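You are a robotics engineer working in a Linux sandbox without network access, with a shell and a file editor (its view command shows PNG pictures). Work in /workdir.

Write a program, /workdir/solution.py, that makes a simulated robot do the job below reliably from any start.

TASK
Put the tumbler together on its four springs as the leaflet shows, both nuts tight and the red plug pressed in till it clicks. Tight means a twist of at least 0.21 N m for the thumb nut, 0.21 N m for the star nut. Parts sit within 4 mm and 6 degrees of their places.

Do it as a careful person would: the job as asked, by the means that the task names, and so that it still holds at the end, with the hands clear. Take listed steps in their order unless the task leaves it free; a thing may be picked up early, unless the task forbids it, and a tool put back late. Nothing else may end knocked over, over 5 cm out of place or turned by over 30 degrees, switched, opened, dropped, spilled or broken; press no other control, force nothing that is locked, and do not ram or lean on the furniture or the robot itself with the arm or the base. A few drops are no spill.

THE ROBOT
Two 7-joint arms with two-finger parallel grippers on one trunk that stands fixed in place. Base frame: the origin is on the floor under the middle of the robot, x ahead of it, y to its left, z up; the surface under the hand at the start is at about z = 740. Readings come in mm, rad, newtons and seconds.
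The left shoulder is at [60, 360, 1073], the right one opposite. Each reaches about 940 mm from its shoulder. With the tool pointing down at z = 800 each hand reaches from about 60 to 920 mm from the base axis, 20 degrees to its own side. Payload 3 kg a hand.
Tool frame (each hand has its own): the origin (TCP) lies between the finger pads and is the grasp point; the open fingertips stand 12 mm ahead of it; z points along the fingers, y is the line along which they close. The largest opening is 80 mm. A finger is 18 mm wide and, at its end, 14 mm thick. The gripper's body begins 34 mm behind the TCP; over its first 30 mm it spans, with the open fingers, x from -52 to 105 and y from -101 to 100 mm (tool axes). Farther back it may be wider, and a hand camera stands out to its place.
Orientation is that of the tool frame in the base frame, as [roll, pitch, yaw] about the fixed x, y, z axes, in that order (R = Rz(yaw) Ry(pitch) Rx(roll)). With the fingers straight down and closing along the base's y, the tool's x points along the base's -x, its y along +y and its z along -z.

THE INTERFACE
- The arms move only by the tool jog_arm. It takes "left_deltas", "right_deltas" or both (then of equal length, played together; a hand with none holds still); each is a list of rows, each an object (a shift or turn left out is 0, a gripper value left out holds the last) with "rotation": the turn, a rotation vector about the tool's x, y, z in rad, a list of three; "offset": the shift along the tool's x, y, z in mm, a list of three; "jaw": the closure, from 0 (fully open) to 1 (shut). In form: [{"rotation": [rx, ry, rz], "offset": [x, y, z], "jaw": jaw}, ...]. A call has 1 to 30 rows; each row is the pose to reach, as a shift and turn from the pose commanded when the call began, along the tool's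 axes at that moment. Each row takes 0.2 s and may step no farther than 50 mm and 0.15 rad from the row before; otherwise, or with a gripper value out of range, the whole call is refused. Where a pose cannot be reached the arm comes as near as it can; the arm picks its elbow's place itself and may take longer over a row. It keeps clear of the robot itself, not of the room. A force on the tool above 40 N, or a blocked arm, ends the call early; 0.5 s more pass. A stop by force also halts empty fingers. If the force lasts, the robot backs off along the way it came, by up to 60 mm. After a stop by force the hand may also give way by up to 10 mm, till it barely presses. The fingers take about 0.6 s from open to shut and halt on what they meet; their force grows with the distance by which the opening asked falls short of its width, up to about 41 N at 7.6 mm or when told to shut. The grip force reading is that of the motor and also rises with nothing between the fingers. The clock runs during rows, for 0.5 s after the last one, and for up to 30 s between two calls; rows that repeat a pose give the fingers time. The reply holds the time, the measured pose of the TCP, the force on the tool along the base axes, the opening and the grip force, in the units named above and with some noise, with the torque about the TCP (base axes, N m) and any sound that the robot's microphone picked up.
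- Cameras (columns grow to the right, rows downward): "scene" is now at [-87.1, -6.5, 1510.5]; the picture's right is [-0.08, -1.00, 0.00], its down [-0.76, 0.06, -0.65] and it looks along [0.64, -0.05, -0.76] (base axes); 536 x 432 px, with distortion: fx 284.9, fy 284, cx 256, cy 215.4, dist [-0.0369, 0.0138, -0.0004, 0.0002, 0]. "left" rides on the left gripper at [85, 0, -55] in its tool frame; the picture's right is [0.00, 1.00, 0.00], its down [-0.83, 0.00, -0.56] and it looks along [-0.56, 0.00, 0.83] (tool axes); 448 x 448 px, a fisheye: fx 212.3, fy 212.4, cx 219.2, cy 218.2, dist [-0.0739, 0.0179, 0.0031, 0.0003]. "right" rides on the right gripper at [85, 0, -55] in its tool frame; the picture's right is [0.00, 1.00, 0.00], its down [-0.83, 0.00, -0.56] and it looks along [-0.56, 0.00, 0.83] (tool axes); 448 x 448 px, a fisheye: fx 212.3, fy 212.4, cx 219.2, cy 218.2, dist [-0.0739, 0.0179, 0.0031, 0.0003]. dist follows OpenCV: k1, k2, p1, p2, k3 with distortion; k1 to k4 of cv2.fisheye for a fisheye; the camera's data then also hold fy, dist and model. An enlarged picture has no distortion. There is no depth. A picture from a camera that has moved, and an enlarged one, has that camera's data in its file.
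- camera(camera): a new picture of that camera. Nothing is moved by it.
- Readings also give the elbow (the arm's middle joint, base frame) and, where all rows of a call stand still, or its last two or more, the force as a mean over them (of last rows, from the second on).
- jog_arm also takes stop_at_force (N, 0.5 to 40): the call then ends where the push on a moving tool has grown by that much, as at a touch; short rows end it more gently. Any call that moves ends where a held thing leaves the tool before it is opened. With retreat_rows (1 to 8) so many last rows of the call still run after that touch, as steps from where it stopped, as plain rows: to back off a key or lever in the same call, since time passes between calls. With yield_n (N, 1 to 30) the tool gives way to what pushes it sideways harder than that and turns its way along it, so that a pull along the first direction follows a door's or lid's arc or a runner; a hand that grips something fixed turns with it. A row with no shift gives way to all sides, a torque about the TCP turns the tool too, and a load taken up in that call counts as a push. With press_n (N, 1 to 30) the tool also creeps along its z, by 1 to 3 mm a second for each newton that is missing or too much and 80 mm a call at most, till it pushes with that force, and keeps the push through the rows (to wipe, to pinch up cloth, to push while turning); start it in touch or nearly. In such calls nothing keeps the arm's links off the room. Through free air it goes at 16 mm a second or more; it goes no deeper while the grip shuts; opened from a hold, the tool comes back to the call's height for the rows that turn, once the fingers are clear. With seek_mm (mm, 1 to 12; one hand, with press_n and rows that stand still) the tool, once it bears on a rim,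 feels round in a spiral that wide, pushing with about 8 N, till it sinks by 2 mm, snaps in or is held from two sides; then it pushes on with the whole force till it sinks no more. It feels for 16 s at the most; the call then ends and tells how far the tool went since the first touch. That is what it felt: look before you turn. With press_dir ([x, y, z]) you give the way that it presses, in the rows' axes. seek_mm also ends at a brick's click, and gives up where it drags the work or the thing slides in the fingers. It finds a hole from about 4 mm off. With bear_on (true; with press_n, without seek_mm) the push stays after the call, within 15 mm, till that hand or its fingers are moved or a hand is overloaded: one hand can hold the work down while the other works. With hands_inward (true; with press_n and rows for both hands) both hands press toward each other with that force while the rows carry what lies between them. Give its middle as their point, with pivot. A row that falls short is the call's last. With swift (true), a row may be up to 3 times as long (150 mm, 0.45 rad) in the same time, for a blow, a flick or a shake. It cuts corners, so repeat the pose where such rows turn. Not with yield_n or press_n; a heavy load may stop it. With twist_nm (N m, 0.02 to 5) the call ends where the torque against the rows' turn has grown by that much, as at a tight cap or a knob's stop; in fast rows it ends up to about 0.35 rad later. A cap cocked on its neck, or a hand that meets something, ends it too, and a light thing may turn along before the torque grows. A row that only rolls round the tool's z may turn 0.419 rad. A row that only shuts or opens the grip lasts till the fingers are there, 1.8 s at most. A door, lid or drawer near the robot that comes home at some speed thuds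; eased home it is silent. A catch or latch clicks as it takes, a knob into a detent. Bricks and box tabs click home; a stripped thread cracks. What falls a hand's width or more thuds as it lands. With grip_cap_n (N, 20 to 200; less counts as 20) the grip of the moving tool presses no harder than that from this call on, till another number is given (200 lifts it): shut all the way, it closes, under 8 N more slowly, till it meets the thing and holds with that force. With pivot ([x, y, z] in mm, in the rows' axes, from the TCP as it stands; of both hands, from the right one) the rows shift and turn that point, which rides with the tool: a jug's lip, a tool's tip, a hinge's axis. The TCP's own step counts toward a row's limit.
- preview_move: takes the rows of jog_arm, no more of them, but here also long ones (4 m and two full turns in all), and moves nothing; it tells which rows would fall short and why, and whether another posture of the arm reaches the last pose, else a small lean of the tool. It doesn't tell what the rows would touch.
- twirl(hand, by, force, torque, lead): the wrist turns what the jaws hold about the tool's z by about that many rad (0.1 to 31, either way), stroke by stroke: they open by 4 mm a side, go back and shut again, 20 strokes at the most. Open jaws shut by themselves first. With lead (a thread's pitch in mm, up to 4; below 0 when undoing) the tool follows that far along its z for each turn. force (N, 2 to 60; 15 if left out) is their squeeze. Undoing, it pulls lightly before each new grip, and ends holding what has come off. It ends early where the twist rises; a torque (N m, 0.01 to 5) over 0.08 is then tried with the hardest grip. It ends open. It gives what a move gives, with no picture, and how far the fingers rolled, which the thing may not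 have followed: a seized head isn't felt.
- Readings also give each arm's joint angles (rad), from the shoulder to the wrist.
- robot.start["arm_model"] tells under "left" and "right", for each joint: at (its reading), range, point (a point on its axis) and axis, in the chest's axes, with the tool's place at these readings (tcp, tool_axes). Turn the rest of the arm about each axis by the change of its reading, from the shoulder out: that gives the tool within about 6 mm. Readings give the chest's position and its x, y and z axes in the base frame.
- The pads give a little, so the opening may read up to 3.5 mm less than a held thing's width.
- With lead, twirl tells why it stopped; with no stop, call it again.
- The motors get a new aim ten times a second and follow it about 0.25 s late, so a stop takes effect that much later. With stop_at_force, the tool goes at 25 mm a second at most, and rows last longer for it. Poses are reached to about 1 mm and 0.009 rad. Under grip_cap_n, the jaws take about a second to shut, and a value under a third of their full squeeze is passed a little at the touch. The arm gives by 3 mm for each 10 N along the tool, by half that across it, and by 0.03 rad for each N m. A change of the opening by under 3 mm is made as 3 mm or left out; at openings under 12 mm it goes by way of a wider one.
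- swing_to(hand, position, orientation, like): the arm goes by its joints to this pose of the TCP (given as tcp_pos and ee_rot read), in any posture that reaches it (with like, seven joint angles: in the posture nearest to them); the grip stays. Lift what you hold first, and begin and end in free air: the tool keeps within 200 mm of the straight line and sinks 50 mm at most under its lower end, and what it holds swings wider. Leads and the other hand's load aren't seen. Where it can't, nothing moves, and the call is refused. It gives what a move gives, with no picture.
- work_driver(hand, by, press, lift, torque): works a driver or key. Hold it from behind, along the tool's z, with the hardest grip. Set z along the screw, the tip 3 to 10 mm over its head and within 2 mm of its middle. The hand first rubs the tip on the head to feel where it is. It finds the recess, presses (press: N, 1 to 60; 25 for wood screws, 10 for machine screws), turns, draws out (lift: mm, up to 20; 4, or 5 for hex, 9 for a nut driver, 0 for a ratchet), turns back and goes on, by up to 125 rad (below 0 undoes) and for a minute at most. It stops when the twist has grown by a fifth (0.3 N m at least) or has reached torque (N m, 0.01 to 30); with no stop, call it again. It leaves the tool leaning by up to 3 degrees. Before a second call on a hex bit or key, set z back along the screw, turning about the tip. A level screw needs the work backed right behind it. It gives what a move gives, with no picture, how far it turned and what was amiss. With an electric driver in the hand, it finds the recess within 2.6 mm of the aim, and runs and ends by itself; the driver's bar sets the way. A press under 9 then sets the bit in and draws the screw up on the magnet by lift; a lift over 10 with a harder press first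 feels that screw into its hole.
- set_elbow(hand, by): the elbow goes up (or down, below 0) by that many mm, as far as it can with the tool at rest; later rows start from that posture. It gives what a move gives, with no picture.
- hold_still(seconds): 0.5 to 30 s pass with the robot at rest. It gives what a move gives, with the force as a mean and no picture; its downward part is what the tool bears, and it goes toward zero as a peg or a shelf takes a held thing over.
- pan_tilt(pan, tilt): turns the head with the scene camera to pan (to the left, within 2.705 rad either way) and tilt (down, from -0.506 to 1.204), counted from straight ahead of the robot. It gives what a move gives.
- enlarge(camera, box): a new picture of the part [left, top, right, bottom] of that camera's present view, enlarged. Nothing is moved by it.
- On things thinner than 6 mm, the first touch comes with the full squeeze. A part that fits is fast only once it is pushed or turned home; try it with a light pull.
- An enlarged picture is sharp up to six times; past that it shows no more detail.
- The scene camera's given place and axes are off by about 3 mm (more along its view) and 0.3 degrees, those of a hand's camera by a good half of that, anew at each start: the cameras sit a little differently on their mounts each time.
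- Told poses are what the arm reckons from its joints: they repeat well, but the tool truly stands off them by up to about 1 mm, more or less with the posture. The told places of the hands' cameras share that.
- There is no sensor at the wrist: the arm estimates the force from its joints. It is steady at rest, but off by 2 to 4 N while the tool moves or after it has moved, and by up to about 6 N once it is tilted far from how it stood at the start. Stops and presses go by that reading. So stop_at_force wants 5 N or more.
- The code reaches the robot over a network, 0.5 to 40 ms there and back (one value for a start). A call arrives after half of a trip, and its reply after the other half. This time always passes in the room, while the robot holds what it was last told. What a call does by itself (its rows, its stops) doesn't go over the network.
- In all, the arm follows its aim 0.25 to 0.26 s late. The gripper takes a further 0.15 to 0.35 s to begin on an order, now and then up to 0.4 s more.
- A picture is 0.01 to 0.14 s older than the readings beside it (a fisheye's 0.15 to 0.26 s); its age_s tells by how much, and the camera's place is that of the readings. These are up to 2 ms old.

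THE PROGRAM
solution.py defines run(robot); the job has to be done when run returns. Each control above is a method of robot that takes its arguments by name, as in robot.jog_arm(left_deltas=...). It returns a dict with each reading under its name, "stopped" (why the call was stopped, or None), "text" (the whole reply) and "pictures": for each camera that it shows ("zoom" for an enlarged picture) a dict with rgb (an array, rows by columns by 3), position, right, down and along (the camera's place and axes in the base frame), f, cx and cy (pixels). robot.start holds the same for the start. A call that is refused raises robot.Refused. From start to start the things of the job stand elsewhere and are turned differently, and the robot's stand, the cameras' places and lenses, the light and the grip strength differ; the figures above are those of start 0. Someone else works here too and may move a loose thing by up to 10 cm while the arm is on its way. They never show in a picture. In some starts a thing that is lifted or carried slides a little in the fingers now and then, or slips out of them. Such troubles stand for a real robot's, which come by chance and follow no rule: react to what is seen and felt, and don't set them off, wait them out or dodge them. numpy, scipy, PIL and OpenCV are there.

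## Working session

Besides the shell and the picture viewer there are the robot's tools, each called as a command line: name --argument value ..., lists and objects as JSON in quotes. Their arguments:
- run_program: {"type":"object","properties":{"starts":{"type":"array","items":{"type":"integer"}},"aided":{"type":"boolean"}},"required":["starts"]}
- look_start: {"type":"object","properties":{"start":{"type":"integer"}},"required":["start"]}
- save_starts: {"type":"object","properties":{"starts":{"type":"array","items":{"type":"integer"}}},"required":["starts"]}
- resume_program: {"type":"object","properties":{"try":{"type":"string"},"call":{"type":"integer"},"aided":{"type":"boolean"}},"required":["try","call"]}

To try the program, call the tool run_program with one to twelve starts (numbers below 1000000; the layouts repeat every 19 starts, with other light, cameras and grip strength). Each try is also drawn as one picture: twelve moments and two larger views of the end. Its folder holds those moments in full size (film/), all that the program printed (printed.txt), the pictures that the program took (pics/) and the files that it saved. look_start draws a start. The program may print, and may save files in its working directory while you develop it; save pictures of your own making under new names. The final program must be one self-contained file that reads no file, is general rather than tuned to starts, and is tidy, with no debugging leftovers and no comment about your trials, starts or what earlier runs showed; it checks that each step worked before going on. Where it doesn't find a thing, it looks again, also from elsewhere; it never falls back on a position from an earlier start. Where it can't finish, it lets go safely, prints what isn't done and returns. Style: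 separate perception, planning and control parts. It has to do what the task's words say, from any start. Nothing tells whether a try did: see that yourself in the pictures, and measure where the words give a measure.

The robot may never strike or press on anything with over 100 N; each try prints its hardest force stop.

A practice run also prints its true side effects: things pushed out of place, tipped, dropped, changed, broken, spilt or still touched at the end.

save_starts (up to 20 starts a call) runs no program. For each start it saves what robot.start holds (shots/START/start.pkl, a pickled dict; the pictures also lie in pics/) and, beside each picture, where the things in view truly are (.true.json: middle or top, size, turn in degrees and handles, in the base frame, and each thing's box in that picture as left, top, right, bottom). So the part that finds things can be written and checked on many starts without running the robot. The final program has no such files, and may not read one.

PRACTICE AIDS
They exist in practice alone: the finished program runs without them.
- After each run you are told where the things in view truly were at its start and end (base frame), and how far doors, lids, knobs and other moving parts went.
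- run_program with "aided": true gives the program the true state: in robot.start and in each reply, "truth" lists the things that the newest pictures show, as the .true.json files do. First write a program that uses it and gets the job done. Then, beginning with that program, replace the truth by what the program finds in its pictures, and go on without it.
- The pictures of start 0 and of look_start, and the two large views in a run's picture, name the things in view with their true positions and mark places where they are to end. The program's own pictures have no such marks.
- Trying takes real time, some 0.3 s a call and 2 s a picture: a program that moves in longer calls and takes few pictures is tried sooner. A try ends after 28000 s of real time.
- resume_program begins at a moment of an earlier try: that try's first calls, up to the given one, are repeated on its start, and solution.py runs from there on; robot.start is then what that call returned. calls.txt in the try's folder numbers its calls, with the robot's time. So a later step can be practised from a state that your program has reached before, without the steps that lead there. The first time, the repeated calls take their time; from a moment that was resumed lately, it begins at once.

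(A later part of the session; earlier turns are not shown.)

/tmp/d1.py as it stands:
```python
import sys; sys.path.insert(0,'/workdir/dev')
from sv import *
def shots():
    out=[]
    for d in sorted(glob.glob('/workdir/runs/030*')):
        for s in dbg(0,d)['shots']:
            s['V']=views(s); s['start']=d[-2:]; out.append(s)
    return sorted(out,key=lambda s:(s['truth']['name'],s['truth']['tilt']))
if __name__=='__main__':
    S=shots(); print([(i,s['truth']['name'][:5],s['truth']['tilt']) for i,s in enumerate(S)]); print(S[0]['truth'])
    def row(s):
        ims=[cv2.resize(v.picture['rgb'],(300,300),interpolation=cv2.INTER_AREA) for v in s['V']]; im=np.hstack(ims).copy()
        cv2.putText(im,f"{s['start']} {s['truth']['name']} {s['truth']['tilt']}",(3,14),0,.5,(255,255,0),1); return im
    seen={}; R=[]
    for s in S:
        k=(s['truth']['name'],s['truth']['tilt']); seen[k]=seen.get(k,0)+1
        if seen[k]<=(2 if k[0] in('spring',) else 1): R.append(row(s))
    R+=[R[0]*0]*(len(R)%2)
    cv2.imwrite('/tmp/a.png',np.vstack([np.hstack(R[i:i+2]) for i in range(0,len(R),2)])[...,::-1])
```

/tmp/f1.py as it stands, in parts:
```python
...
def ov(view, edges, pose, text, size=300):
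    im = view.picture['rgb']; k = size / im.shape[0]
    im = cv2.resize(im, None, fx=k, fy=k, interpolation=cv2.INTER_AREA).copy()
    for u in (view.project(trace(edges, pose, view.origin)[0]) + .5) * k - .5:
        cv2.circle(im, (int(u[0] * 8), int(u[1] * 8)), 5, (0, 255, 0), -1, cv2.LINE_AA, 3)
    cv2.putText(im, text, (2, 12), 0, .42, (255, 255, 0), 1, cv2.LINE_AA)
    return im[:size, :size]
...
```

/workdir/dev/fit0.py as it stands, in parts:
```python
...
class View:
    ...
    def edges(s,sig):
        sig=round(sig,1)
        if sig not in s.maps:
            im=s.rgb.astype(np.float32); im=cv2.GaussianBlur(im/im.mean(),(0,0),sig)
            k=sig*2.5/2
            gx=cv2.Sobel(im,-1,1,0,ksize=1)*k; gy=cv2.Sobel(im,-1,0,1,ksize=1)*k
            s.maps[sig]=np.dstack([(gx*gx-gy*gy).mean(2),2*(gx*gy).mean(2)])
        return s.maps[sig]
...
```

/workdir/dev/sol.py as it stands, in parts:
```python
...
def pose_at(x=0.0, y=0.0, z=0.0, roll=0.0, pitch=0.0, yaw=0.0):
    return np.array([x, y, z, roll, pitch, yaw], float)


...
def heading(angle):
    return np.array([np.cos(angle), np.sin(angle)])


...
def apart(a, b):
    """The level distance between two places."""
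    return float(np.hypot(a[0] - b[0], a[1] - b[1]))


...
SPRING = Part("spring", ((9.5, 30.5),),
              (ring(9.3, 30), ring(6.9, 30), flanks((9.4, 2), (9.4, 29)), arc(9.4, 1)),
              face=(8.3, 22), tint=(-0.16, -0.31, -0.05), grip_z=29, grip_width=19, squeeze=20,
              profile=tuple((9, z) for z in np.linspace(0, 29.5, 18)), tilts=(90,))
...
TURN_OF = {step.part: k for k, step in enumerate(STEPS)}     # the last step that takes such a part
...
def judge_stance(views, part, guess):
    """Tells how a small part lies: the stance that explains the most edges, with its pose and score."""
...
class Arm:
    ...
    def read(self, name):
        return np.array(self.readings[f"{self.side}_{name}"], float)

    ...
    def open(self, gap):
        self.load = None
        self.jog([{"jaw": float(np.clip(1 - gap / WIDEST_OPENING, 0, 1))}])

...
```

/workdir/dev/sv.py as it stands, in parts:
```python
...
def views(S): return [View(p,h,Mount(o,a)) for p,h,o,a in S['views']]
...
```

run_program --starts '[39,42,43,44,51,53]' --aided true

```text
start 39: the program ran to its end; ended at 823 s after 459 calls; force stops 0; side effects: none; picture: runs/031_start39/film.png
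truly, at the start (base frame, mm): tumbler base middle [629.0, -15.0, 776.0], turned 5.0 degrees; coil spring middle [701.0, -129.0, 755.0], turned -19.0 degrees; coil spring middle [753.0, -59.0, 755.0], turned -151.0 degrees; coil spring middle [753.0, 9.0, 755.0], turned -33.0 degrees; coil spring middle [724.0, -299.0, 755.0], turned -88.0 degrees; shaker plate middle [711.0, 166.0, 796.0], turned -98.0 degrees; tumbler bowl middle [389.0, 43.0, 770.0], turned 99.0 degrees; clamp washer middle [600.0, -140.0, 744.0], turned 7.0 degrees; tumbler lid middle [452.0, -211.0, 751.0], turned 55.0 degrees; thumb nut middle [724.0, -188.0, 747.0], turned -67.0 degrees; star nut middle [634.0, -248.0, 749.0], turned 50.0 degrees; filler plug middle [366.0, -79.0, 749.0], turned -21.0 degrees; copper fan pendant middle [613.0, 325.0, 770.0], turned -90.0 degrees; gold fan pendant middle [577.0, 325.0, 770.0], turned -90.0 degrees; black fan pendant middle [649.0, 325.0, 770.0], turned -90.0 degrees; black fan pendant middle [541.0, 325.0, 770.0], turned -90.0 degrees
truly, at the end (base frame, mm): tumbler base middle [629.0, -15.0, 776.0], turned 5.0 degrees; coil spring middle [701.0, -129.0, 755.0], turned -19.0 degrees; coil spring middle [753.0, -59.0, 755.0], turned -151.0 degrees; coil spring middle [753.0, 9.0, 755.0], turned -33.0 degrees; coil spring middle [724.0, -299.0, 755.0], turned -88.0 degrees; shaker plate middle [711.0, 166.0, 796.0], turned -98.0 degrees; tumbler bowl middle [389.0, 43.0, 770.0], turned 99.0 degrees; clamp washer middle [456.0, -110.0, 755.0], turned 149.0 degrees; tumbler lid middle [452.0, -211.0, 751.0], turned 55.0 degrees; rubber washer middle [896.0, -277.0, 744.0], turned -27.0 degrees; thumb nut middle [746.0, -213.0, 747.0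], turned -53.0 degrees; star nut middle [634.0, -248.0, 749.0], turned 50.0 degrees; filler plug middle [366.0, -79.0, 749.0], turned -21.0 degrees; copper fan pendant middle [505.0, 325.0, 770.0], turned -90.0 degrees; black fan pendant middle [541.0, 325.0, 770.0], turned -90.0 degrees; cloth middle [596.0, -467.0, 756.0], its own corners [[550.0, -560.0, 752.0], [600.0, -549.0, 755.0], [592.0, -360.0, 741.0], [530.0, -453.0, 741.0]], 28% lying open
thumb nut upright
While trying to right: the clamp washer is not where it was seen.
While trying to right: not seen.
While trying to right: not seen.
While trying to right: the clamp washer is not where it was seen.
While trying to right: not seen.
While trying to right: the clamp washer is not where it was seen.
While trying to right: not seen.
While trying to right: the clamp washer is not where it was seen.
clamp washer 90 [456.0, -110.0, 755.0] [] now [90] calls 288
Traceback (most recent call last):
  File "solution.py", line 1750, in run
    try: job.retry('right', right, look_first=True)
         ~~~~~~~~~^^^^^^^^^^^^^^^^^^^^^^^^^^^^^^^^^
  File "solution.py", line 1168, in retry
    raise Failure(f"could not {aim}")
<run_path>.Failure: could not right

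calls 459 real 1027

start 42: the program ran to its end; ended at 906 s after 517 calls; force stops 0; side effects: none; picture: runs/031_start42/film.png
truly, at the start (base frame, mm): tumbler base middle [612.0, -7.0, 776.0], turned 87.0 degrees; coil spring middle [434.0, -60.0, 755.0], turned 134.0 degrees; coil spring middle [535.0, -120.0, 755.0], turned 90.0 degrees; coil spring middle [662.0, -119.0, 755.0], turned -47.0 degrees; coil spring middle [762.0, -32.0, 755.0], turned -88.0 degrees; shaker plate middle [715.0, 153.0, 796.0], turned -87.0 degrees; tumbler bowl middle [491.0, 180.0, 770.0], turned -16.0 degrees; clamp washer middle [716.0, -170.0, 744.0], turned -143.0 degrees; tumbler lid middle [581.0, -249.0, 751.0], turned -175.0 degrees; rubber washer middle [801.0, -339.0, 744.0], turned -13.0 degrees; thumb nut middle [698.0, -292.0, 747.0], turned -81.0 degrees; star nut middle [847.0, -279.0, 749.0], turned 154.0 degrees; filler plug middle [381.0, -30.0, 749.0], turned 80.0 degrees; copper fan pendant middle [613.0, 325.0, 770.0], turned -90.0 degrees; black fan pendant middle [649.0, 325.0, 770.0], turned -90.0 degrees; gold fan pendant middle [577.0, 325.0, 770.0], turned -90.0 degrees
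truly, at the end (base frame, mm): tumbler base middle [612.0, -7.0, 776.0], turned 87.0 degrees; coil spring middle [434.0, -60.0, 755.0], turned 134.0 degrees; coil spring middle [535.0, -120.0, 755.0], turned 90.0 degrees; coil spring middle [662.0, -119.0, 755.0], turned -47.0 degrees; coil spring middle [762.0, -32.0, 755.0], turned -88.0 degrees; shaker plate middle [715.0, 153.0, 796.0], turned -87.0 degrees; tumbler bowl middle [491.0, 180.0, 770.0], turned -16.0 degrees; clamp washer middle [716.0, -170.0, 744.0], turned -143.0 degrees; tumbler lid middle [581.0, -249.0, 751.0], turned -175.0 degrees; rubber washer middle [783.0, -225.0, 751.0], turned 17.0 degrees; thumb nut middle [698.0, -292.0, 747.0], turned -81.0 degrees; star nut middle [645.0, -307.0, 749.0], turned -1.0 degrees; filler plug middle [381.0, -30.0, 749.0], turned 80.0 degrees; leaflet middle [894.0, -25.0, 873.0], turned -90.0 degrees; cloth middle [596.0, -467.0, 756.0], its own corners [[549.0, -560.0, 752.0], [600.0, -549.0, 755.0], [592.0, -360.0, 741.0], [530.0, -453.0, 741.0]], 28% lying open; rack foot middle [605.0, 530.0, 859.0], turned -90.0 degrees
star nut upright
While trying to right: no hand can get at the rubber washer.
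While trying to right: no hand can get at the rubber washer.
While trying to right: no hand can get at the rubber washer.
While trying to right: no hand can get at the rubber washer.
While trying to right: no hand can get at the rubber washer.
While trying to right: no hand can get at the rubber washer.
While trying to right: no hand can get at the rubber washer.
While trying to right: no hand can get at the rubber washer.
rubber washer 90 [783.0, -225.0, 751.0] [90, 90, 90, 90, 90, 90, 90, 90] now [90] calls 341
Traceback (most recent call last):
  File "solution.py", line 1750, in run
    try: job.retry('right', right, look_first=True)
         ~~~~~~~~~^^^^^^^^^^^^^^^^^^^^^^^^^^^^^^^^^
  File "solution.py", line 1168, in retry
    raise Failure(f"could not {aim}")
<run_path>.Failure: could not right

calls 517 real 1191

start 43: the program ran to its end; ended at 727 s after 403 calls; force stops 0; side effects: none; picture: runs/031_start43/film.png
truly, at the start (base frame, mm): tumbler base middle [679.0, 74.0, 776.0], turned -91.0 degrees; coil spring middle [846.0, 16.0, 755.0], turned -83.0 degrees; coil spring middle [462.0, 177.0, 755.0], turned -179.0 degrees; coil spring middle [488.0, 57.0, 755.0], turned 16.0 degrees; coil spring middle [793.0, 49.0, 755.0], turned -154.0 degrees; shaker plate middle [800.0, 228.0, 796.0], turned -87.0 degrees; tumbler bowl middle [655.0, 265.0, 770.0], turned -90.0 degrees; clamp washer middle [568.0, -11.0, 744.0], turned 150.0 degrees; tumbler lid middle [598.0, -132.0, 751.0], turned -89.0 degrees; rubber washer middle [751.0, -185.0, 744.0], turned -165.0 degrees; thumb nut middle [551.0, 97.0, 747.0], turned -125.0 degrees; star nut middle [792.0, -264.0, 749.0], turned 179.0 degrees; filler plug middle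 [799.0, -59.0, 749.0], turned -141.0 degrees; copper fan pendant middle [605.0, 425.0, 770.0], turned -90.0 degrees; black fan pendant middle [641.0, 425.0, 770.0], turned -90.0 degrees; gold fan pendant middle [677.0, 425.0, 770.0], turned -90.0 degrees
truly, at the end (base frame, mm): tumbler base middle [679.0, 74.0, 776.0], turned -91.0 degrees; coil spring middle [846.0, 16.0, 755.0], turned -83.0 degrees; coil spring middle [459.0, 180.0, 755.0], turned -107.0 degrees; coil spring middle [488.0, 57.0, 755.0], turned 16.0 degrees; coil spring middle [793.0, 49.0, 755.0], turned -154.0 degrees; shaker plate middle [800.0, 228.0, 796.0], turned -87.0 degrees; tumbler bowl middle [655.0, 265.0, 770.0], turned -90.0 degrees; clamp washer middle [568.0, -11.0, 744.0], turned 150.0 degrees; tumbler lid middle [598.0, -132.0, 751.0], turned -89.0 degrees; rubber washer middle [738.0, -286.0, 746.0], turned -160.0 degrees; thumb nut middle [500.0, -40.0, 747.0], turned 177.0 degrees; star nut middle [792.0, -264.0, 749.0], turned 179.0 degrees; filler plug middle [799.0, -59.0, 749.0], turned -141.0 degrees; copper fan pendant middle [605.0, 425.0, 770.0], turned -90.0 degrees; black fan pendant middle [641.0, 425.0, 770.0], turned -90.0 degrees; gold fan pendant middle [677.0, 425.0, 770.0], turned -90.0 degrees
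thumb nut 180 [573.0, 110.0, 747.0] [180, 180, 0] now [0] calls 128
rubber washer upright
spring 90 [441.0, 178.0, 749.0] [90, 0] now [0, 0, 0, 0] calls 77
calls 403 real 1011

start 44: the program ran to its end; ended at 1358 s after 775 calls; force stops 0; side effects: none; picture: runs/031_start44/film.png
truly, at the start (base frame, mm): tumbler base middle [576.0, 53.0, 776.0], turned -88.0 degrees; coil spring middle [447.0, 153.0, 755.0], turned 148.0 degrees; coil spring middle [441.0, -68.0, 755.0], turned 80.0 degrees; coil spring middle [695.0, -288.0, 755.0], turned 97.0 degrees; coil spring middle [729.0, -135.0, 755.0], turned -142.0 degrees; shaker plate middle [703.0, 262.0, 796.0], turned -99.0 degrees; tumbler bowl middle [464.0, 279.0, 770.0], turned 119.0 degrees; clamp washer middle [379.0, 94.0, 744.0], turned -80.0 degrees; tumbler lid middle [572.0, -122.0, 751.0], turned -84.0 degrees; rubber washer middle [718.0, -187.0, 744.0], turned 156.0 degrees; thumb nut middle [759.0, -76.0, 747.0], turned 103.0 degrees; star nut middle [797.0, -243.0, 749.0], turned 9.0 degrees; filler plug middle [450.0, 93.0, 749.0], turned 109.0 degrees; cloth middle [596.0, -367.0, 756.0], its own corners [[550.0, -460.0, 752.0], [600.0, -449.0, 755.0], [592.0, -260.0, 741.0], [530.0, -353.0, 741.0]], 28% lying open; gold fan pendant middle [577.0, 425.0, 770.0], turned -90.0 degrees; copper fan pendant middle [613.0, 425.0, 770.0], turned -90.0 degrees
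truly, at the end (base frame, mm): tumbler base middle [576.0, 53.0, 776.0], turned -88.0 degrees; coil spring middle [418.0, 102.0, 755.0], turned 127.0 degrees; coil spring middle [441.0, -68.0, 755.0], turned 80.0 degrees; coil spring middle [695.0, -288.0, 755.0], turned 97.0 degrees; coil spring middle [729.0, -135.0, 755.0], turned -142.0 degrees; shaker plate middle [703.0, 262.0, 796.0], turned -99.0 degrees; tumbler bowl middle [476.0, 281.0, 770.0], turned 119.0 degrees; clamp washer middle [440.0, -140.0, 744.0], turned -22.0 degrees; tumbler lid middle [572.0, -122.0, 751.0], turned -84.0 degrees; rubber washer middle [718.0, -187.0, 744.0], turned 156.0 degrees; thumb nut middle [759.0, -76.0, 747.0], turned 103.0 degrees; star nut middle [797.0, -243.0, 749.0], turned 9.0 degrees; filler plug middle [419.0, 1.0, 749.0], turned -36.0 degrees; copper fan pendant middle [505.0, 425.0, 770.0], turned -90.0 degrees; black fan pendant middle [541.0, 425.0, 770.0], turned -90.0 degrees; gold fan pendant middle [577.0, 425.0, 770.0], turned -90.0 degrees
plug 90 [428.0, -19.0, 753.0] [90, 0] now [0] calls 74
While trying to right: stays fallen.
clamp washer 180 [392.0, 251.0, 745.0] [180, 180, 180, 180, 0] now [0] calls 211
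While trying to right: the spring has been moved.
While trying to right: the spring has been moved.
spring 90 [388.0, 179.0, 749.0] [90, 90, 90, 90, 90, 0] now [0, 0, 0, 0] calls 285
calls 775 real 1653

start 51: the program ran to its end; ended at 1120 s after 606 calls; force stops 0; side effects: none; picture: runs/031_start51/film.png
truly, at the start (base frame, mm): tumbler base middle [590.0, 25.0, 776.0], turned -90.0 degrees; coil spring middle [609.0, 221.0, 755.0], turned -1.0 degrees; coil spring middle [732.0, -103.0, 755.0], turned -173.0 degrees; coil spring middle [599.0, 168.0, 755.0], turned 11.0 degrees; coil spring middle [689.0, -108.0, 755.0], turned -61.0 degrees; shaker plate middle [712.0, 237.0, 796.0], turned -99.0 degrees; tumbler bowl middle [462.0, 205.0, 770.0], turned 175.0 degrees; clamp washer middle [698.0, -227.0, 744.0], turned 169.0 degrees; tumbler lid middle [531.0, -160.0, 751.0], turned 110.0 degrees; rubber washer middle [654.0, -165.0, 744.0], turned 107.0 degrees; thumb nut middle [445.0, 55.0, 747.0], turned -62.0 degrees; star nut middle [719.0, -51.0, 749.0], turned -153.0 degrees; filler plug middle [481.0, -13.0, 749.0], turned -34.0 degrees; black fan pendant middle [541.0, 375.0, 770.0], turned -90.0 degrees; copper fan pendant middle [505.0, 375.0, 770.0], turned -90.0 degrees; gold fan pendant middle [577.0, 375.0, 770.0], turned -90.0 degrees
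truly, at the end (base frame, mm): tumbler base middle [590.0, 25.0, 776.0], turned -90.0 degrees; coil spring middle [609.0, 221.0, 755.0], turned -1.0 degrees; coil spring middle [732.0, -103.0, 755.0], turned -173.0 degrees; coil spring middle [684.0, 139.0, 749.0], turned 76.0 degrees; coil spring middle [689.0, -108.0, 755.0], turned -61.0 degrees; shaker plate middle [712.0, 237.0, 796.0], turned -99.0 degrees; tumbler bowl middle [462.0, 205.0, 770.0], turned 175.0 degrees; clamp washer middle [380.0, 80.0, 744.0], turned 33.0 degrees; tumbler lid middle [531.0, -160.0, 751.0], turned 110.0 degrees; rubber washer middle [506.0, -241.0, 744.0], turned -164.0 degrees; thumb nut middle [445.0, 55.0, 747.0], turned -62.0 degrees; star nut middle [719.0, -51.0, 749.0], turned -153.0 degrees; filler plug middle [481.0, -13.0, 749.0], turned -34.0 degrees; eye nut middle [750.0, 345.0, 764.0], turned -90.0 degrees; leaflet middle [896.0, 14.0, 873.0], turned -91.0 degrees; gold fan pendant middle [685.0, 375.0, 770.0], turned -90.0 degrees
clamp washer 180 [683.0, -300.0, 745.0] [180, 0] now [0] calls 87
rubber washer upright
While trying to right: no hand can get at the spring.
While trying to right: no hand can get at the spring.
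While trying to right: the spring is not where it was seen.
While trying to right: no hand can get at the spring.
While trying to right: no hand can get at the spring.
While trying to right: the spring is not where it was seen.
While trying to right: no hand can get at the spring.
While trying to right: no hand can get at the spring.
spring 90 [684.0, 139.0, 749.0] [90, 90, 90, 90, 90, 90] now [0, 0, 90, 0] calls 313
Traceback (most recent call last):
  File "solution.py", line 1750, in run
    try: job.retry('right', right, look_first=True)
         ~~~~~~~~~^^^^^^^^^^^^^^^^^^^^^^^^^^^^^^^^^
  File "solution.py", line 1168, in retry
    raise Failure(f"could not {aim}")
<run_path>.Failure: could not right

calls 606 real 1496

start 53: the program ran to its end; ended at 633 s after 372 calls; force stops 1, the hardest at 40 N; side effects: none; picture: runs/031_start53/film.png
truly, at the start (base frame, mm): tumbler base middle [580.0, -130.0, 776.0], turned -87.0 degrees; coil spring middle [713.0, -156.0, 755.0], turned 40.0 degrees; coil spring middle [588.0, -29.0, 755.0], turned -2.0 degrees; coil spring middle [693.0, -261.0, 755.0], turned 34.0 degrees; coil spring middle [757.0, -121.0, 755.0], turned -25.0 degrees; shaker plate middle [715.0, 40.0, 796.0], turned -94.0 degrees; tumbler bowl middle [464.0, 73.0, 770.0], turned -74.0 degrees; clamp washer middle [837.0, -428.0, 744.0], turned -128.0 degrees; tumbler lid middle [575.0, -331.0, 751.0], turned -98.0 degrees; rubber washer middle [433.0, -167.0, 744.0], turned 51.0 degrees; thumb nut middle [704.0, -309.0, 747.0], turned -4.0 degrees; star nut middle [739.0, -378.0, 749.0], turned 114.0 degrees; filler plug middle [728.0, -73.0, 749.0], turned -147.0 degrees; gold fan pendant middle [577.0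, 225.0, 770.0], turned -90.0 degrees; copper fan pendant middle [613.0, 225.0, 770.0], turned -90.0 degrees; black fan pendant middle [541.0, 225.0, 770.0], turned -90.0 degrees
truly, at the end (base frame, mm): tumbler base middle [580.0, -130.0, 776.0], turned -87.0 degrees; coil spring middle [713.0, -156.0, 755.0], turned 40.0 degrees; coil spring middle [588.0, -29.0, 755.0], turned -2.0 degrees; coil spring middle [732.0, -266.0, 749.0], turned 37.0 degrees; coil spring middle [757.0, -121.0, 755.0], turned -25.0 degrees; shaker plate middle [715.0, 40.0, 796.0], turned -94.0 degrees; tumbler bowl middle [464.0, 73.0, 770.0], turned -74.0 degrees; clamp washer middle [600.0, 60.0, 744.0], turned -47.0 degrees; tumbler lid middle [575.0, -331.0, 751.0], turned -98.0 degrees; rubber washer middle [433.0, -167.0, 744.0], turned 51.0 degrees; thumb nut middle [691.0, -347.0, 747.0], turned 3.0 degrees; star nut middle [739.0, -378.0, 749.0], turned 114.0 degrees; filler plug middle [728.0, -73.0, 749.0], turned -147.0 degrees; leaflet middle [894.0, -125.0, 873.0], turned -90.0 degrees; rack foot middle [605.0, 430.0, 859.0], turned -90.0 degrees; cloth middle [596.0, -567.0, 756.0], its own corners [[550.0, -660.0, 752.0], [600.0, -649.0, 755.0], [592.0, -460.0, 741.0], [530.0, -553.0, 741.0]], 28% lying open
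clamp washer 180 [765.0, -348.0, 745.0] [180, 0] now [0] calls 99
While trying to right: not seen.
spring 90 [732.0, -266.0, 749.0] [0] now [0, 0, 90, 0] calls 68
thumb nut upright
calls 372 real 869
```

```bash
cd /workdir; cat dev/sh.py; grep -n -E "MISHAP|STANCE|>> (pick|hand_over|put_aside|shift)|above 40|force on the tool (rose|exceeded)|leant" runs/031_start53/log.txt | cut -c1-170; grep -n -i -E "40 N|backed|overload" runs/031_start53/log.txt | cut -c1-300; grep "^#[0-9]* base" runs/031_start53/log.txt | cut -c1-260
```

```text
import sys,re,glob
d=sorted(glob.glob(f'/workdir/runs/{sys.argv[1]}'))[-1]; a,b=int(sys.argv[2]),int(sys.argv[3])
for l in open(d+'/log.txt'):
    m=re.match(r'#(\d+) ',l)
    if m and a<=int(m[1])<=b: print(re.sub(r' +',' ',l.rstrip()).replace('<fit_next','').replace('<retry','')[:int(sys.argv[4]) if len(sys.argv)>4 else 260])
86:#123 >> pick right ('clamp washer', array([ 837.61, -427.85,  740.4 ,    0.  ,    0.  ,    0.  ])) real 293
142:#194 STANCE clamp washer 180 [ 765.14 -347.93  740.4     0.      0.      0.  ] s=0.79 true 180 [765.0, -348.0, 745.0]
144:#194 >> shift ('clamp washer', array([ 765.14, -347.93,  740.4 ,    0.  ,    0.  ,    0.  ])) real 461
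145:#194 >> pick right ('clamp washer', array([ 765.14, -347.93,  740.4 ,    0.  ,    0.  ,    0.  ])) real 462
162:#211 >> hand_over right real 494
181:#229 >> put_aside left real 542
195:#248 STANCE clamp washer 0 [599.5   59.66 740.4    0.     0.    -2.61] s=0.70 true 0 [600.0, 60.0, 744.0]
198:#248 >> pick right ('spring', array([ 691.3 , -260.95,  740.4 ,    0.  ,    0.  ,    0.  ])) real 596
274:#345 STANCE spring 0 [588.4 -29.5 740.4   0.    0.    0. ] s=0.64 true 0 [588.0, -29.0, 755.0]
277:#345 >> pick right ('thumb nut', array([ 703.54, -308.71,  740.4 ,    0.  ,    0.  ,    0.  ])) real 816
106:#144   . drop<retry<run r t=252 [787.3, -419.0, 864.0] [ 3.13 -0.71  1.93] q [-0.19  1.22 -0.14  0.87] F [0.4, -0.7, 0.0] Tz 0.22 gap 29.0 stopped in row 9 (right hand): the force on the tool passed its limit at 40 N (the readings are from after the stop); the commanded pose is now the measured 
#28 base [ 580.58 -131.38  740.      0.      0.      0.06] sprin(580,-28) sprin(744,259) sprin(757,-123) sprin(696,-260) plate(715,39) bowl(463,72) clamp(840,-426) thumb(706,-308) lid(572,-329) rubbe(431,-167) star (743,-374) plug(726,-73)
#123 base [ 580.22 -129.82  740.4     0.      0.      0.06] sprin(693,-260) sprin(587,-31) sprin(713,-155) sprin(759,-122) plate(715,39) bowl(463,72) clamp(838,-428) thumb(703,-309) lid(574,-331) rubbe(432,-168) star (738,-376) plug(727,-74)
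#180 base [ 580.22 -129.82  740.4     0.      0.     -1.51] sprin(588,-29) sprin(691,-261) sprin(713,-158) sprin(757,-120) plate(715,40) bowl(463,72) clamp(764,-349) thumb(704,-309) lid(575,-331) rubbe(432,-168) star (738,-377) plug(727,-74)
#306 base [ 580.22 -129.82  740.4     0.      0.     -1.51] sprin(715,-155) sprin(589,-30) sprin(589,-30) sprin(758,-119) plate(715,39) bowl(463,72) clamp(599,60) thumb(703,-309) lid(575,-331) rubbe(432,-168) star (738,-377) plug(727,-74)
#334 base [ 580.22 -129.82  740.4     0.      0.     -1.51] sprin(587,-30) sprin(713,-155) sprin(576,-30) sprin(734,-268) plate(715,40) bowl(463,72) clamp(599,60) thumb(704,-309) lid(574,-331) rubbe(432,-168) star (738,-377) plug(728,-74)
```

```bash
cd /workdir; grep -E "MISHAP|STANCE|>> (pick|hand_over|put_aside)|FIT .*pick|leant" runs/031_start44/log.txt | cut -c1-150
```

```text
#126 >> pick left ('plug', array([450.  ,  93.33, 740.5 ,   0.  ,   0.  ,   0.  ])) real 290
#130 FIT PLUG inspect<pick<drop [449.96  93.1  740.5    0.     0.     0.  ] d [-0.04 -0.23  0.    0.    0.    0.  ] s=0.65 err [-0.04  0.1   0.5 ] yaw
#135 FIT PLUG pick<drop<retry [449.41  94.11 740.5    0.     0.     0.  ] d [-0.55  1.01  0.    0.    0.    0.  ] s=0.59 err [-0.59  1.11  0.5 ] yaw 0
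#193 STANCE plug 90 [426.37 -16.99 740.5    0.     0.     2.19] s=0.49 true 90 [428.0, -19.0, 753.0]
#193 >> pick right ('plug', array([426.37, -16.99, 740.5 ,   0.  ,   0.  ,   2.19])) real 450
#198 FIT plug@90 pick<shift<right [425.88 -16.57 740.5    0.     0.     2.19] d [-0.48  0.42  0.    0.    0.    0.  ] s=0.52 
#208 >> put_aside right real 481
#227 STANCE plug 0 [419.09   1.59 740.5    0.     0.    -0.34] s=0.50 true 0 [419.0, 1.0, 749.0]
#227 >> pick left ('clamp washer', array([378.58,  94.12, 740.5 ,   0.  ,   0.  ,   0.  ])) real 530
#233 FIT CLAMP_WASHER inspect<pick<drop [378.94  93.64 740.5    0.     0.     0.  ] d [ 0.36 -0.48  0.    0.    0.    0.  ] s=0.78 err [-0.06 -0.36  1
#238 FIT CLAMP_WASHER pick<drop<retry [379.02  93.6  740.5    0.     0.     0.  ] d [ 0.08 -0.04  0.    0.    0.    0.  ] s=0.82 err [ 0.02 -0.4   1. 
#294 STANCE clamp washer 180 [391.49 251.13 740.5    0.     0.     0.  ] s=0.67 true 180 [392.0, 251.0, 745.0]
#294 >> pick right ('clamp washer', array([391.49, 251.13, 740.5 ,   0.  ,   0.  ,   0.  ])) real 693
#299 FIT clamp@180 pick<shift<right [391.09 251.26 740.5    0.     0.     0.  ] d [-0.4   0.12  0.    0.    0.    0.  ] s=0.28 
#305 >> put_aside right real 711
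#324 STANCE clamp washer 180 [381.07 179.97 740.5    0.     0.     6.27] s=0.79 true None None
#324 >> pick left ('clamp washer', array([381.07, 179.97, 740.5 ,   0.  ,   0.  ,   6.27])) real 748
#329 FIT clamp@180 pick<shift<right [381.07 180.18 740.5    0.     0.     6.27] d [-0.    0.21  0.    0.    0.    0.  ] s=0.79 
#339 >> put_aside left real 768
#354 STANCE clamp washer 180 [381.37 181.88 740.5    0.     0.     6.27] s=0.80 true None None
#354 >> pick left ('clamp washer', array([381.37, 181.88, 740.5 ,   0.  ,   0.  ,   6.27])) real 793
#359 FIT clamp@180 pick<shift<right [381.1  181.92 740.5    0.     0.     6.27] d [-0.28  0.04  0.    0.    0.    0.  ] s=0.79 
#367 >> put_aside left real 810
#383 STANCE clamp washer 180 [380.58 179.95 740.5    0.     0.     6.27] s=0.81 true None None
#383 >> pick left ('clamp washer', array([380.58, 179.95, 740.5 ,   0.  ,   0.  ,   6.27])) real 836
#388 FIT clamp@180 pick<shift<right [380.54 179.95 740.5    0.     0.     6.27] d [-0.04  0.    0.    0.    0.    0.  ] s=0.68 
#398 >> hand_over left real 859
#410 >> put_aside right real 893
#465 STANCE clamp washer 0 [ 439.41 -139.85  740.5     0.      0.      0.  ] s=0.73 true 0 [440.0, -140.0, 744.0]
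#465 >> pick left ('spring', array([446.54, 153.85, 740.5 ,   0.  ,   0.  ,   0.  ])) real 1030
#471 FIT SPRING inspect<pick<drop [447.31 153.09 740.5    0.     0.     0.  ] d [ 0.77 -0.76  0.    0.    0.    0.  ] s=0.68 err [0.31 0.09 0.75] yaw 
#476 FIT SPRING pick<drop<retry [447.48 154.01 740.5    0.     0.     0.  ] d [0.17 0.92 0.   0.   0.   0.  ] s=0.57 err [0.48 1.01 0.75] yaw 0/148 ti
#531 STANCE spring 90 [388.68 180.27 740.5    0.     0.     1.43] s=0.39 true 90 [388.0, 179.0, 749.0]
#531 >> pick left ('spring', array([388.68, 180.27, 740.5 ,   0.  ,   0.  ,   1.43])) real 1164
#536 FIT sprin@90 pick<shift<right [388.58 180.26 740.5    0.     0.     1.43] d [-0.1  -0.01  0.    0.    0.    0.  ] s=0.41 
#546 >> put_aside left real 1186
#566 STANCE spring 90 [402.81 161.4  740.5    0.     0.     3.52] s=0.40 true 90 [403.0, 162.0, 749.0]
#566 >> pick left ('spring', array([402.81, 161.4 , 740.5 ,   0.  ,   0.  ,   0.38])) real 1227
#580 STANCE spring 90 [402.21 161.85 740.5    0.     0.     0.43] s=0.39 true 90 [403.0, 162.0, 749.0]
#585 FIT sprin@90 pick<shift<right [404.6  161.56 740.5    0.     0.     0.43] d [ 2.39 -0.29  0.    0.    0.    0.  ] s=0.40 
#593 >> put_aside left real 1269
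#614 STANCE spring 90 [409.5  118.85 740.5    0.     0.    -0.94] s=0.34 true 90 [405.0, 122.0, 749.0]
#614 >> pick right ('spring', array([409.5 , 118.85, 740.5 ,   0.  ,   0.  ,  -0.94])) real 1310
#619 FIT sprin@90 pick<shift<right [402.62 124.74 740.5    0.     0.    -0.94] d [-6.88  5.89  0.    0.    0.    0.  ] s=0.43 
#619 MISHAP pick the spring has been moved
#619 MISHAP shift the spring has been moved
#665 STANCE spring 90 [405.57 122.15 740.5    0.     0.    -1.08] s=0.38 true 90 [405.0, 122.0, 749.0]
#665 >> pick right ('spring', array([405.57, 122.15, 740.5 ,   0.  ,   0.  ,  -1.08])) real 1427
#678 STANCE spring 90 [410.12 119.33 740.5    0.     0.    -1.  ] s=0.33 true 90 [405.0, 122.0, 749.0]
#683 FIT sprin@90 pick<shift<right [403.86 123.15 740.5    0.     0.    -1.  ] d [-6.26  3.82  0.    0.    0.    0.  ] s=0.46 
#683 MISHAP pick the spring has been moved
#683 MISHAP shift the spring has been moved
#726 STANCE spring 90 [406.27 124.73 740.5    0.     0.    -1.03] s=0.36 true 90 [405.0, 122.0, 749.0]
#726 >> pick right ('spring', array([406.27, 124.73, 740.5 ,   0.  ,   0.  ,  -1.03])) real 1565
#739 STANCE spring 90 [408.87 119.93 740.5    0.     0.    -0.9 ] s=0.34 true 90 [405.0, 122.0, 749.0]
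#744 FIT sprin@90 pick<shift<right [404.41 120.92 740.5    0.     0.    -0.9 ] d [-4.45  0.99  0.    0.    0.    0.  ] s=0.43 
#754 >> put_aside right real 1610
#775 STANCE spring 0 [417.37 101.41 740.5    0.     0.     2.62] s=0.57 true 0 [418.0, 102.0, 755.0]
```

```bash
cd /workdir; grep "^#[0-9]* base" runs/031_start44/log.txt | sed 's/.*bowl/bowl/' | cut -c1-40 | tr '\n' ' '; echo; python dev/sh.py 031_start44 296 312 170; cat > /tmp/f6.py <<'EOF'
exec(open('/tmp/f1.py').read().split("PROF=")[0]); exec("def ov"+open('/tmp/f1.py').read().split("def ov")[1].split("def classify")[0])
PARTS={p.name:p for p in TURN_OF}
def cases():
    out=[]
    for d in sorted(glob.glob('/workdir/runs/03[1-9]*')):
        try: D=dbg(0,d)
        except Exception: continue
        out+=[dict(s,V=views(s),start=d[-11:]) for s in D.get('stances',[]) if s['truth']]
    for s in shots():
        if s['truth']['centre'][2]<757: out.append(dict(s,name=s['truth']['name'],guess=pose_at(*s['truth']['centre'][:2],s['table'])+pose_at(4,-4)))
    return out
if __name__=='__main__':
    R=[]
    for s in cases():
        if s['name']=='spring' and s['truth']['tilt']==90 and apart(s['guess'],s['truth']['centre'])<15:
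            m,pose,sc=judge_stance(s['V'],SPRING,s['guess']); e=(pose[:2]-s['truth']['centre'][:2])
            print(s['start'],round(np.degrees(m.tilt)),f"{sc:.2f} along {e@heading(pose[5]):.1f} across {e@heading(pose[5]+np.pi/2):.1f} yaw {np.degrees(pose[5])%180:.0f} {s['truth']['yaw']%180}")
            if np.hypot(*e)>2.5 and len(R)<4: R.append(np.hstack([ov(v,(lambda eye:tuple(a[::5] for a in m.edges[0](eye)),),pose,s['start'],300) for v in s['V']]))
    R+=[R[0]*0]*(-len(R)%2)
    cv2.imwrite('/tmp/a.png',np.vstack([np.hstack(R[i:i+2]) for i in range(0,len(R),2)])[...,::-1])
EOF
python /tmp/f6.py
```

```text
bowl(464,279) clamp(374,97) thumb(755,-7 bowl(463,279) clamp(378,93) thumb(758,-7 bowl(463,279) clamp(379,94) thumb(758,-7 bowl(463,279) clamp(390,250) thumb(759,- bowl(475,281) clamp(438,-142) thumb(758, bowl(476,281) clamp(438,-142) thumb(759, bowl(476,281) clamp(438,-141) thumb(759, bowl(476,281) clamp(438,-142) thumb(758, 
#296 . send<pick<shift r t=529 [389.7, 250.6, 856.2] [-3.14 0. -0.87] q [ 0.64 0.78 0.53 -0.93] F [0.3, 1.0, -0.7] Tz -0.14 gap 79.8
#297 . send<pick<shift r t=531 [389.6, 273.3, 856.7] [-3.14 -0.56 0.08] q [ 0.86 0.74 0.36 -1.29] F [-0.9, 0.4, 1.6] Tz -0.21 gap 79.8
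#299 FIT clamp@180 pick<shift<right [391.09 251.26 740.5 0. 0. 0. ] d [-0.4 0.12 0. 0. 0. 0. ] s=0.28
#300 . lower<pick<shift r t=537 [389.9, 273.3, 770.6] [-3.14 -0.56 0.08] q [ 0.91 0.91 0.29 -1.19] F [-1.8, 2.5, 2.3] Tz -0.25 gap 79.8
#301 . settle<pick<shift r t=538 [387.7, 271.2, 770.9] [-3.14 -0.56 0.08] q [ 0.91 0.9 0.29 -1.18] F [-0.9, 2.2, 1.7] Tz -0.24 gap 79.8
#302 . settle<pick<shift r t=539 [389.9, 273.1, 760.4] [-3.14 -0.56 0.08] q [ 0.91 0.93 0.28 -1.18] F [-2.0, 1.1, 2.1] Tz -0.15 gap 79.8
#303 . lower<pick<shift r t=540 [389.7, 272.7, 756.1] [-3.14 -0.56 0.08] q [ 0.92 0.94 0.28 -1.17] F [-1.7, 1.0, 2.4] Tz -0.23 gap 79.8
#304 . squeeze<pick<shift r t=542 [389.6, 272.8, 756.3] [-3.14 -0.56 0.08] q [ 0.92 0.94 0.28 -1.17] F [-1.6, 1.0, 2.4] Tz -0.23 gap 29.1
#305 . pick<shift<right r t=543 [390.1, 272.1, 780.8] [-3.14 -0.56 0.08] q [ 0.9 0.88 0.3 -1.2 ] F [-1.2, 0.5, 2.5] Tz -0.14 gap 29.1
#305 >> put_aside right real 711
#306 . send<put_aside<shift r t=544 [389.8, 272.6, 831.6] [-3.14 -0.56 0.08] q [ 0.87 0.78 0.34 -1.26] F [-1.3, 1.3, 0.9] Tz -0.26 gap 29.1
#307 . send<put_aside<shift r t=546 [380.2, 180.0, 831.6] [-3.14 -0.56 0.08] q [ 0.8 0.57 0.3 -1.12] F [-1.0, 1.3, 2.8] Tz -0.29 gap 29.1
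#308 . send<put_aside<shift r t=546 [379.9, 180.3, 781.0] [-3.14 -0.56 0.08] q [ 0.84 0.69 0.25 -1.02] F [-0.9, 1.0, 1.7] Tz -0.3 gap 29.1
#309 . lower<put_aside<shift r t=550 [380.2, 180.0, 756.3] [-3.14 -0.56 0.08] q [ 0.85 0.74 0.23 -0.97] F [-1.1, 1.2, 3.6] Tz -0.19 gap 29.1
#310 . open<let_go<put_aside r t=550 [380.0, 179.8, 755.3] [-3.14 -0.56 0.08] q [ 0.85 0.74 0.23 -0.97] F [-1.5, 1.0, 1.6] Tz -0.19 gap 40.9
#311 . let_go<put_aside<shift r t=552 [379.7, 179.5, 854.7] [-3.14 -0.56 0.08] q [ 0.79 0.52 0.32 -1.16] F [-2.2, 1.6, 1.9] Tz -0.26 gap 40.9
#312 . park<send<look_down_on r t=554 [379.7, 179.5, 1100.6] [-3.14 -0.56 0.08] q [ 0.67 0.1 0.48 -1.69] F [-1.3, 2.1, 1.3] Tz -0.2 gap 40.9
031_start43 90 0.38 along 0.2 across -0.3 yaw 174 82.0
031_start44 90 0.39 along 1.4 across -0.5 yaw 82 169.0
031_start44 90 0.40 along 0.4 across 0.5 yaw 22 110.0
031_start44 90 0.39 along -0.8 across 0.2 yaw 25 110.0
031_start44 90 0.34 along 5.2 across 1.8 yaw 126 29.0
031_start44 90 0.38 along 0.1 across 0.6 yaw 118 29.0
031_start44 90 0.33 along 5.0 across 2.9 yaw 123 29.0
031_start44 90 0.36 along -1.7 across 2.5 yaw 121 29.0
031_start44 90 0.34 along 4.0 across 1.7 yaw 129 29.0
031_start51 90 0.36 along -1.7 across 0.7 yaw 169 76.0
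031_start51 90 0.37 along 0.6 across 1.0 yaw 165 76.0
031_start51 90 0.37 along -1.7 across 0.9 yaw 167 76.0
031_start51 90 0.36 along -1.7 across 0.6 yaw 166 76.0
031_start51 90 0.36 along -1.6 across 0.3 yaw 169 76.0
031_start51 90 0.37 along 0.3 across 0.8 yaw 165 76.0
42 90 0.39 along 0.5 across 0.2 yaw 4 89.0
43 90 0.42 along 1.6 across -0.9 yaw 112 21.0
48 90 0.43 along 0.1 across -1.0 yaw 42 129.0
53 90 0.40 along 0.0 across 0.2 yaw 167 78.0
53 90 0.39 along 0.7 across -0.5 yaw 11 96.0
```

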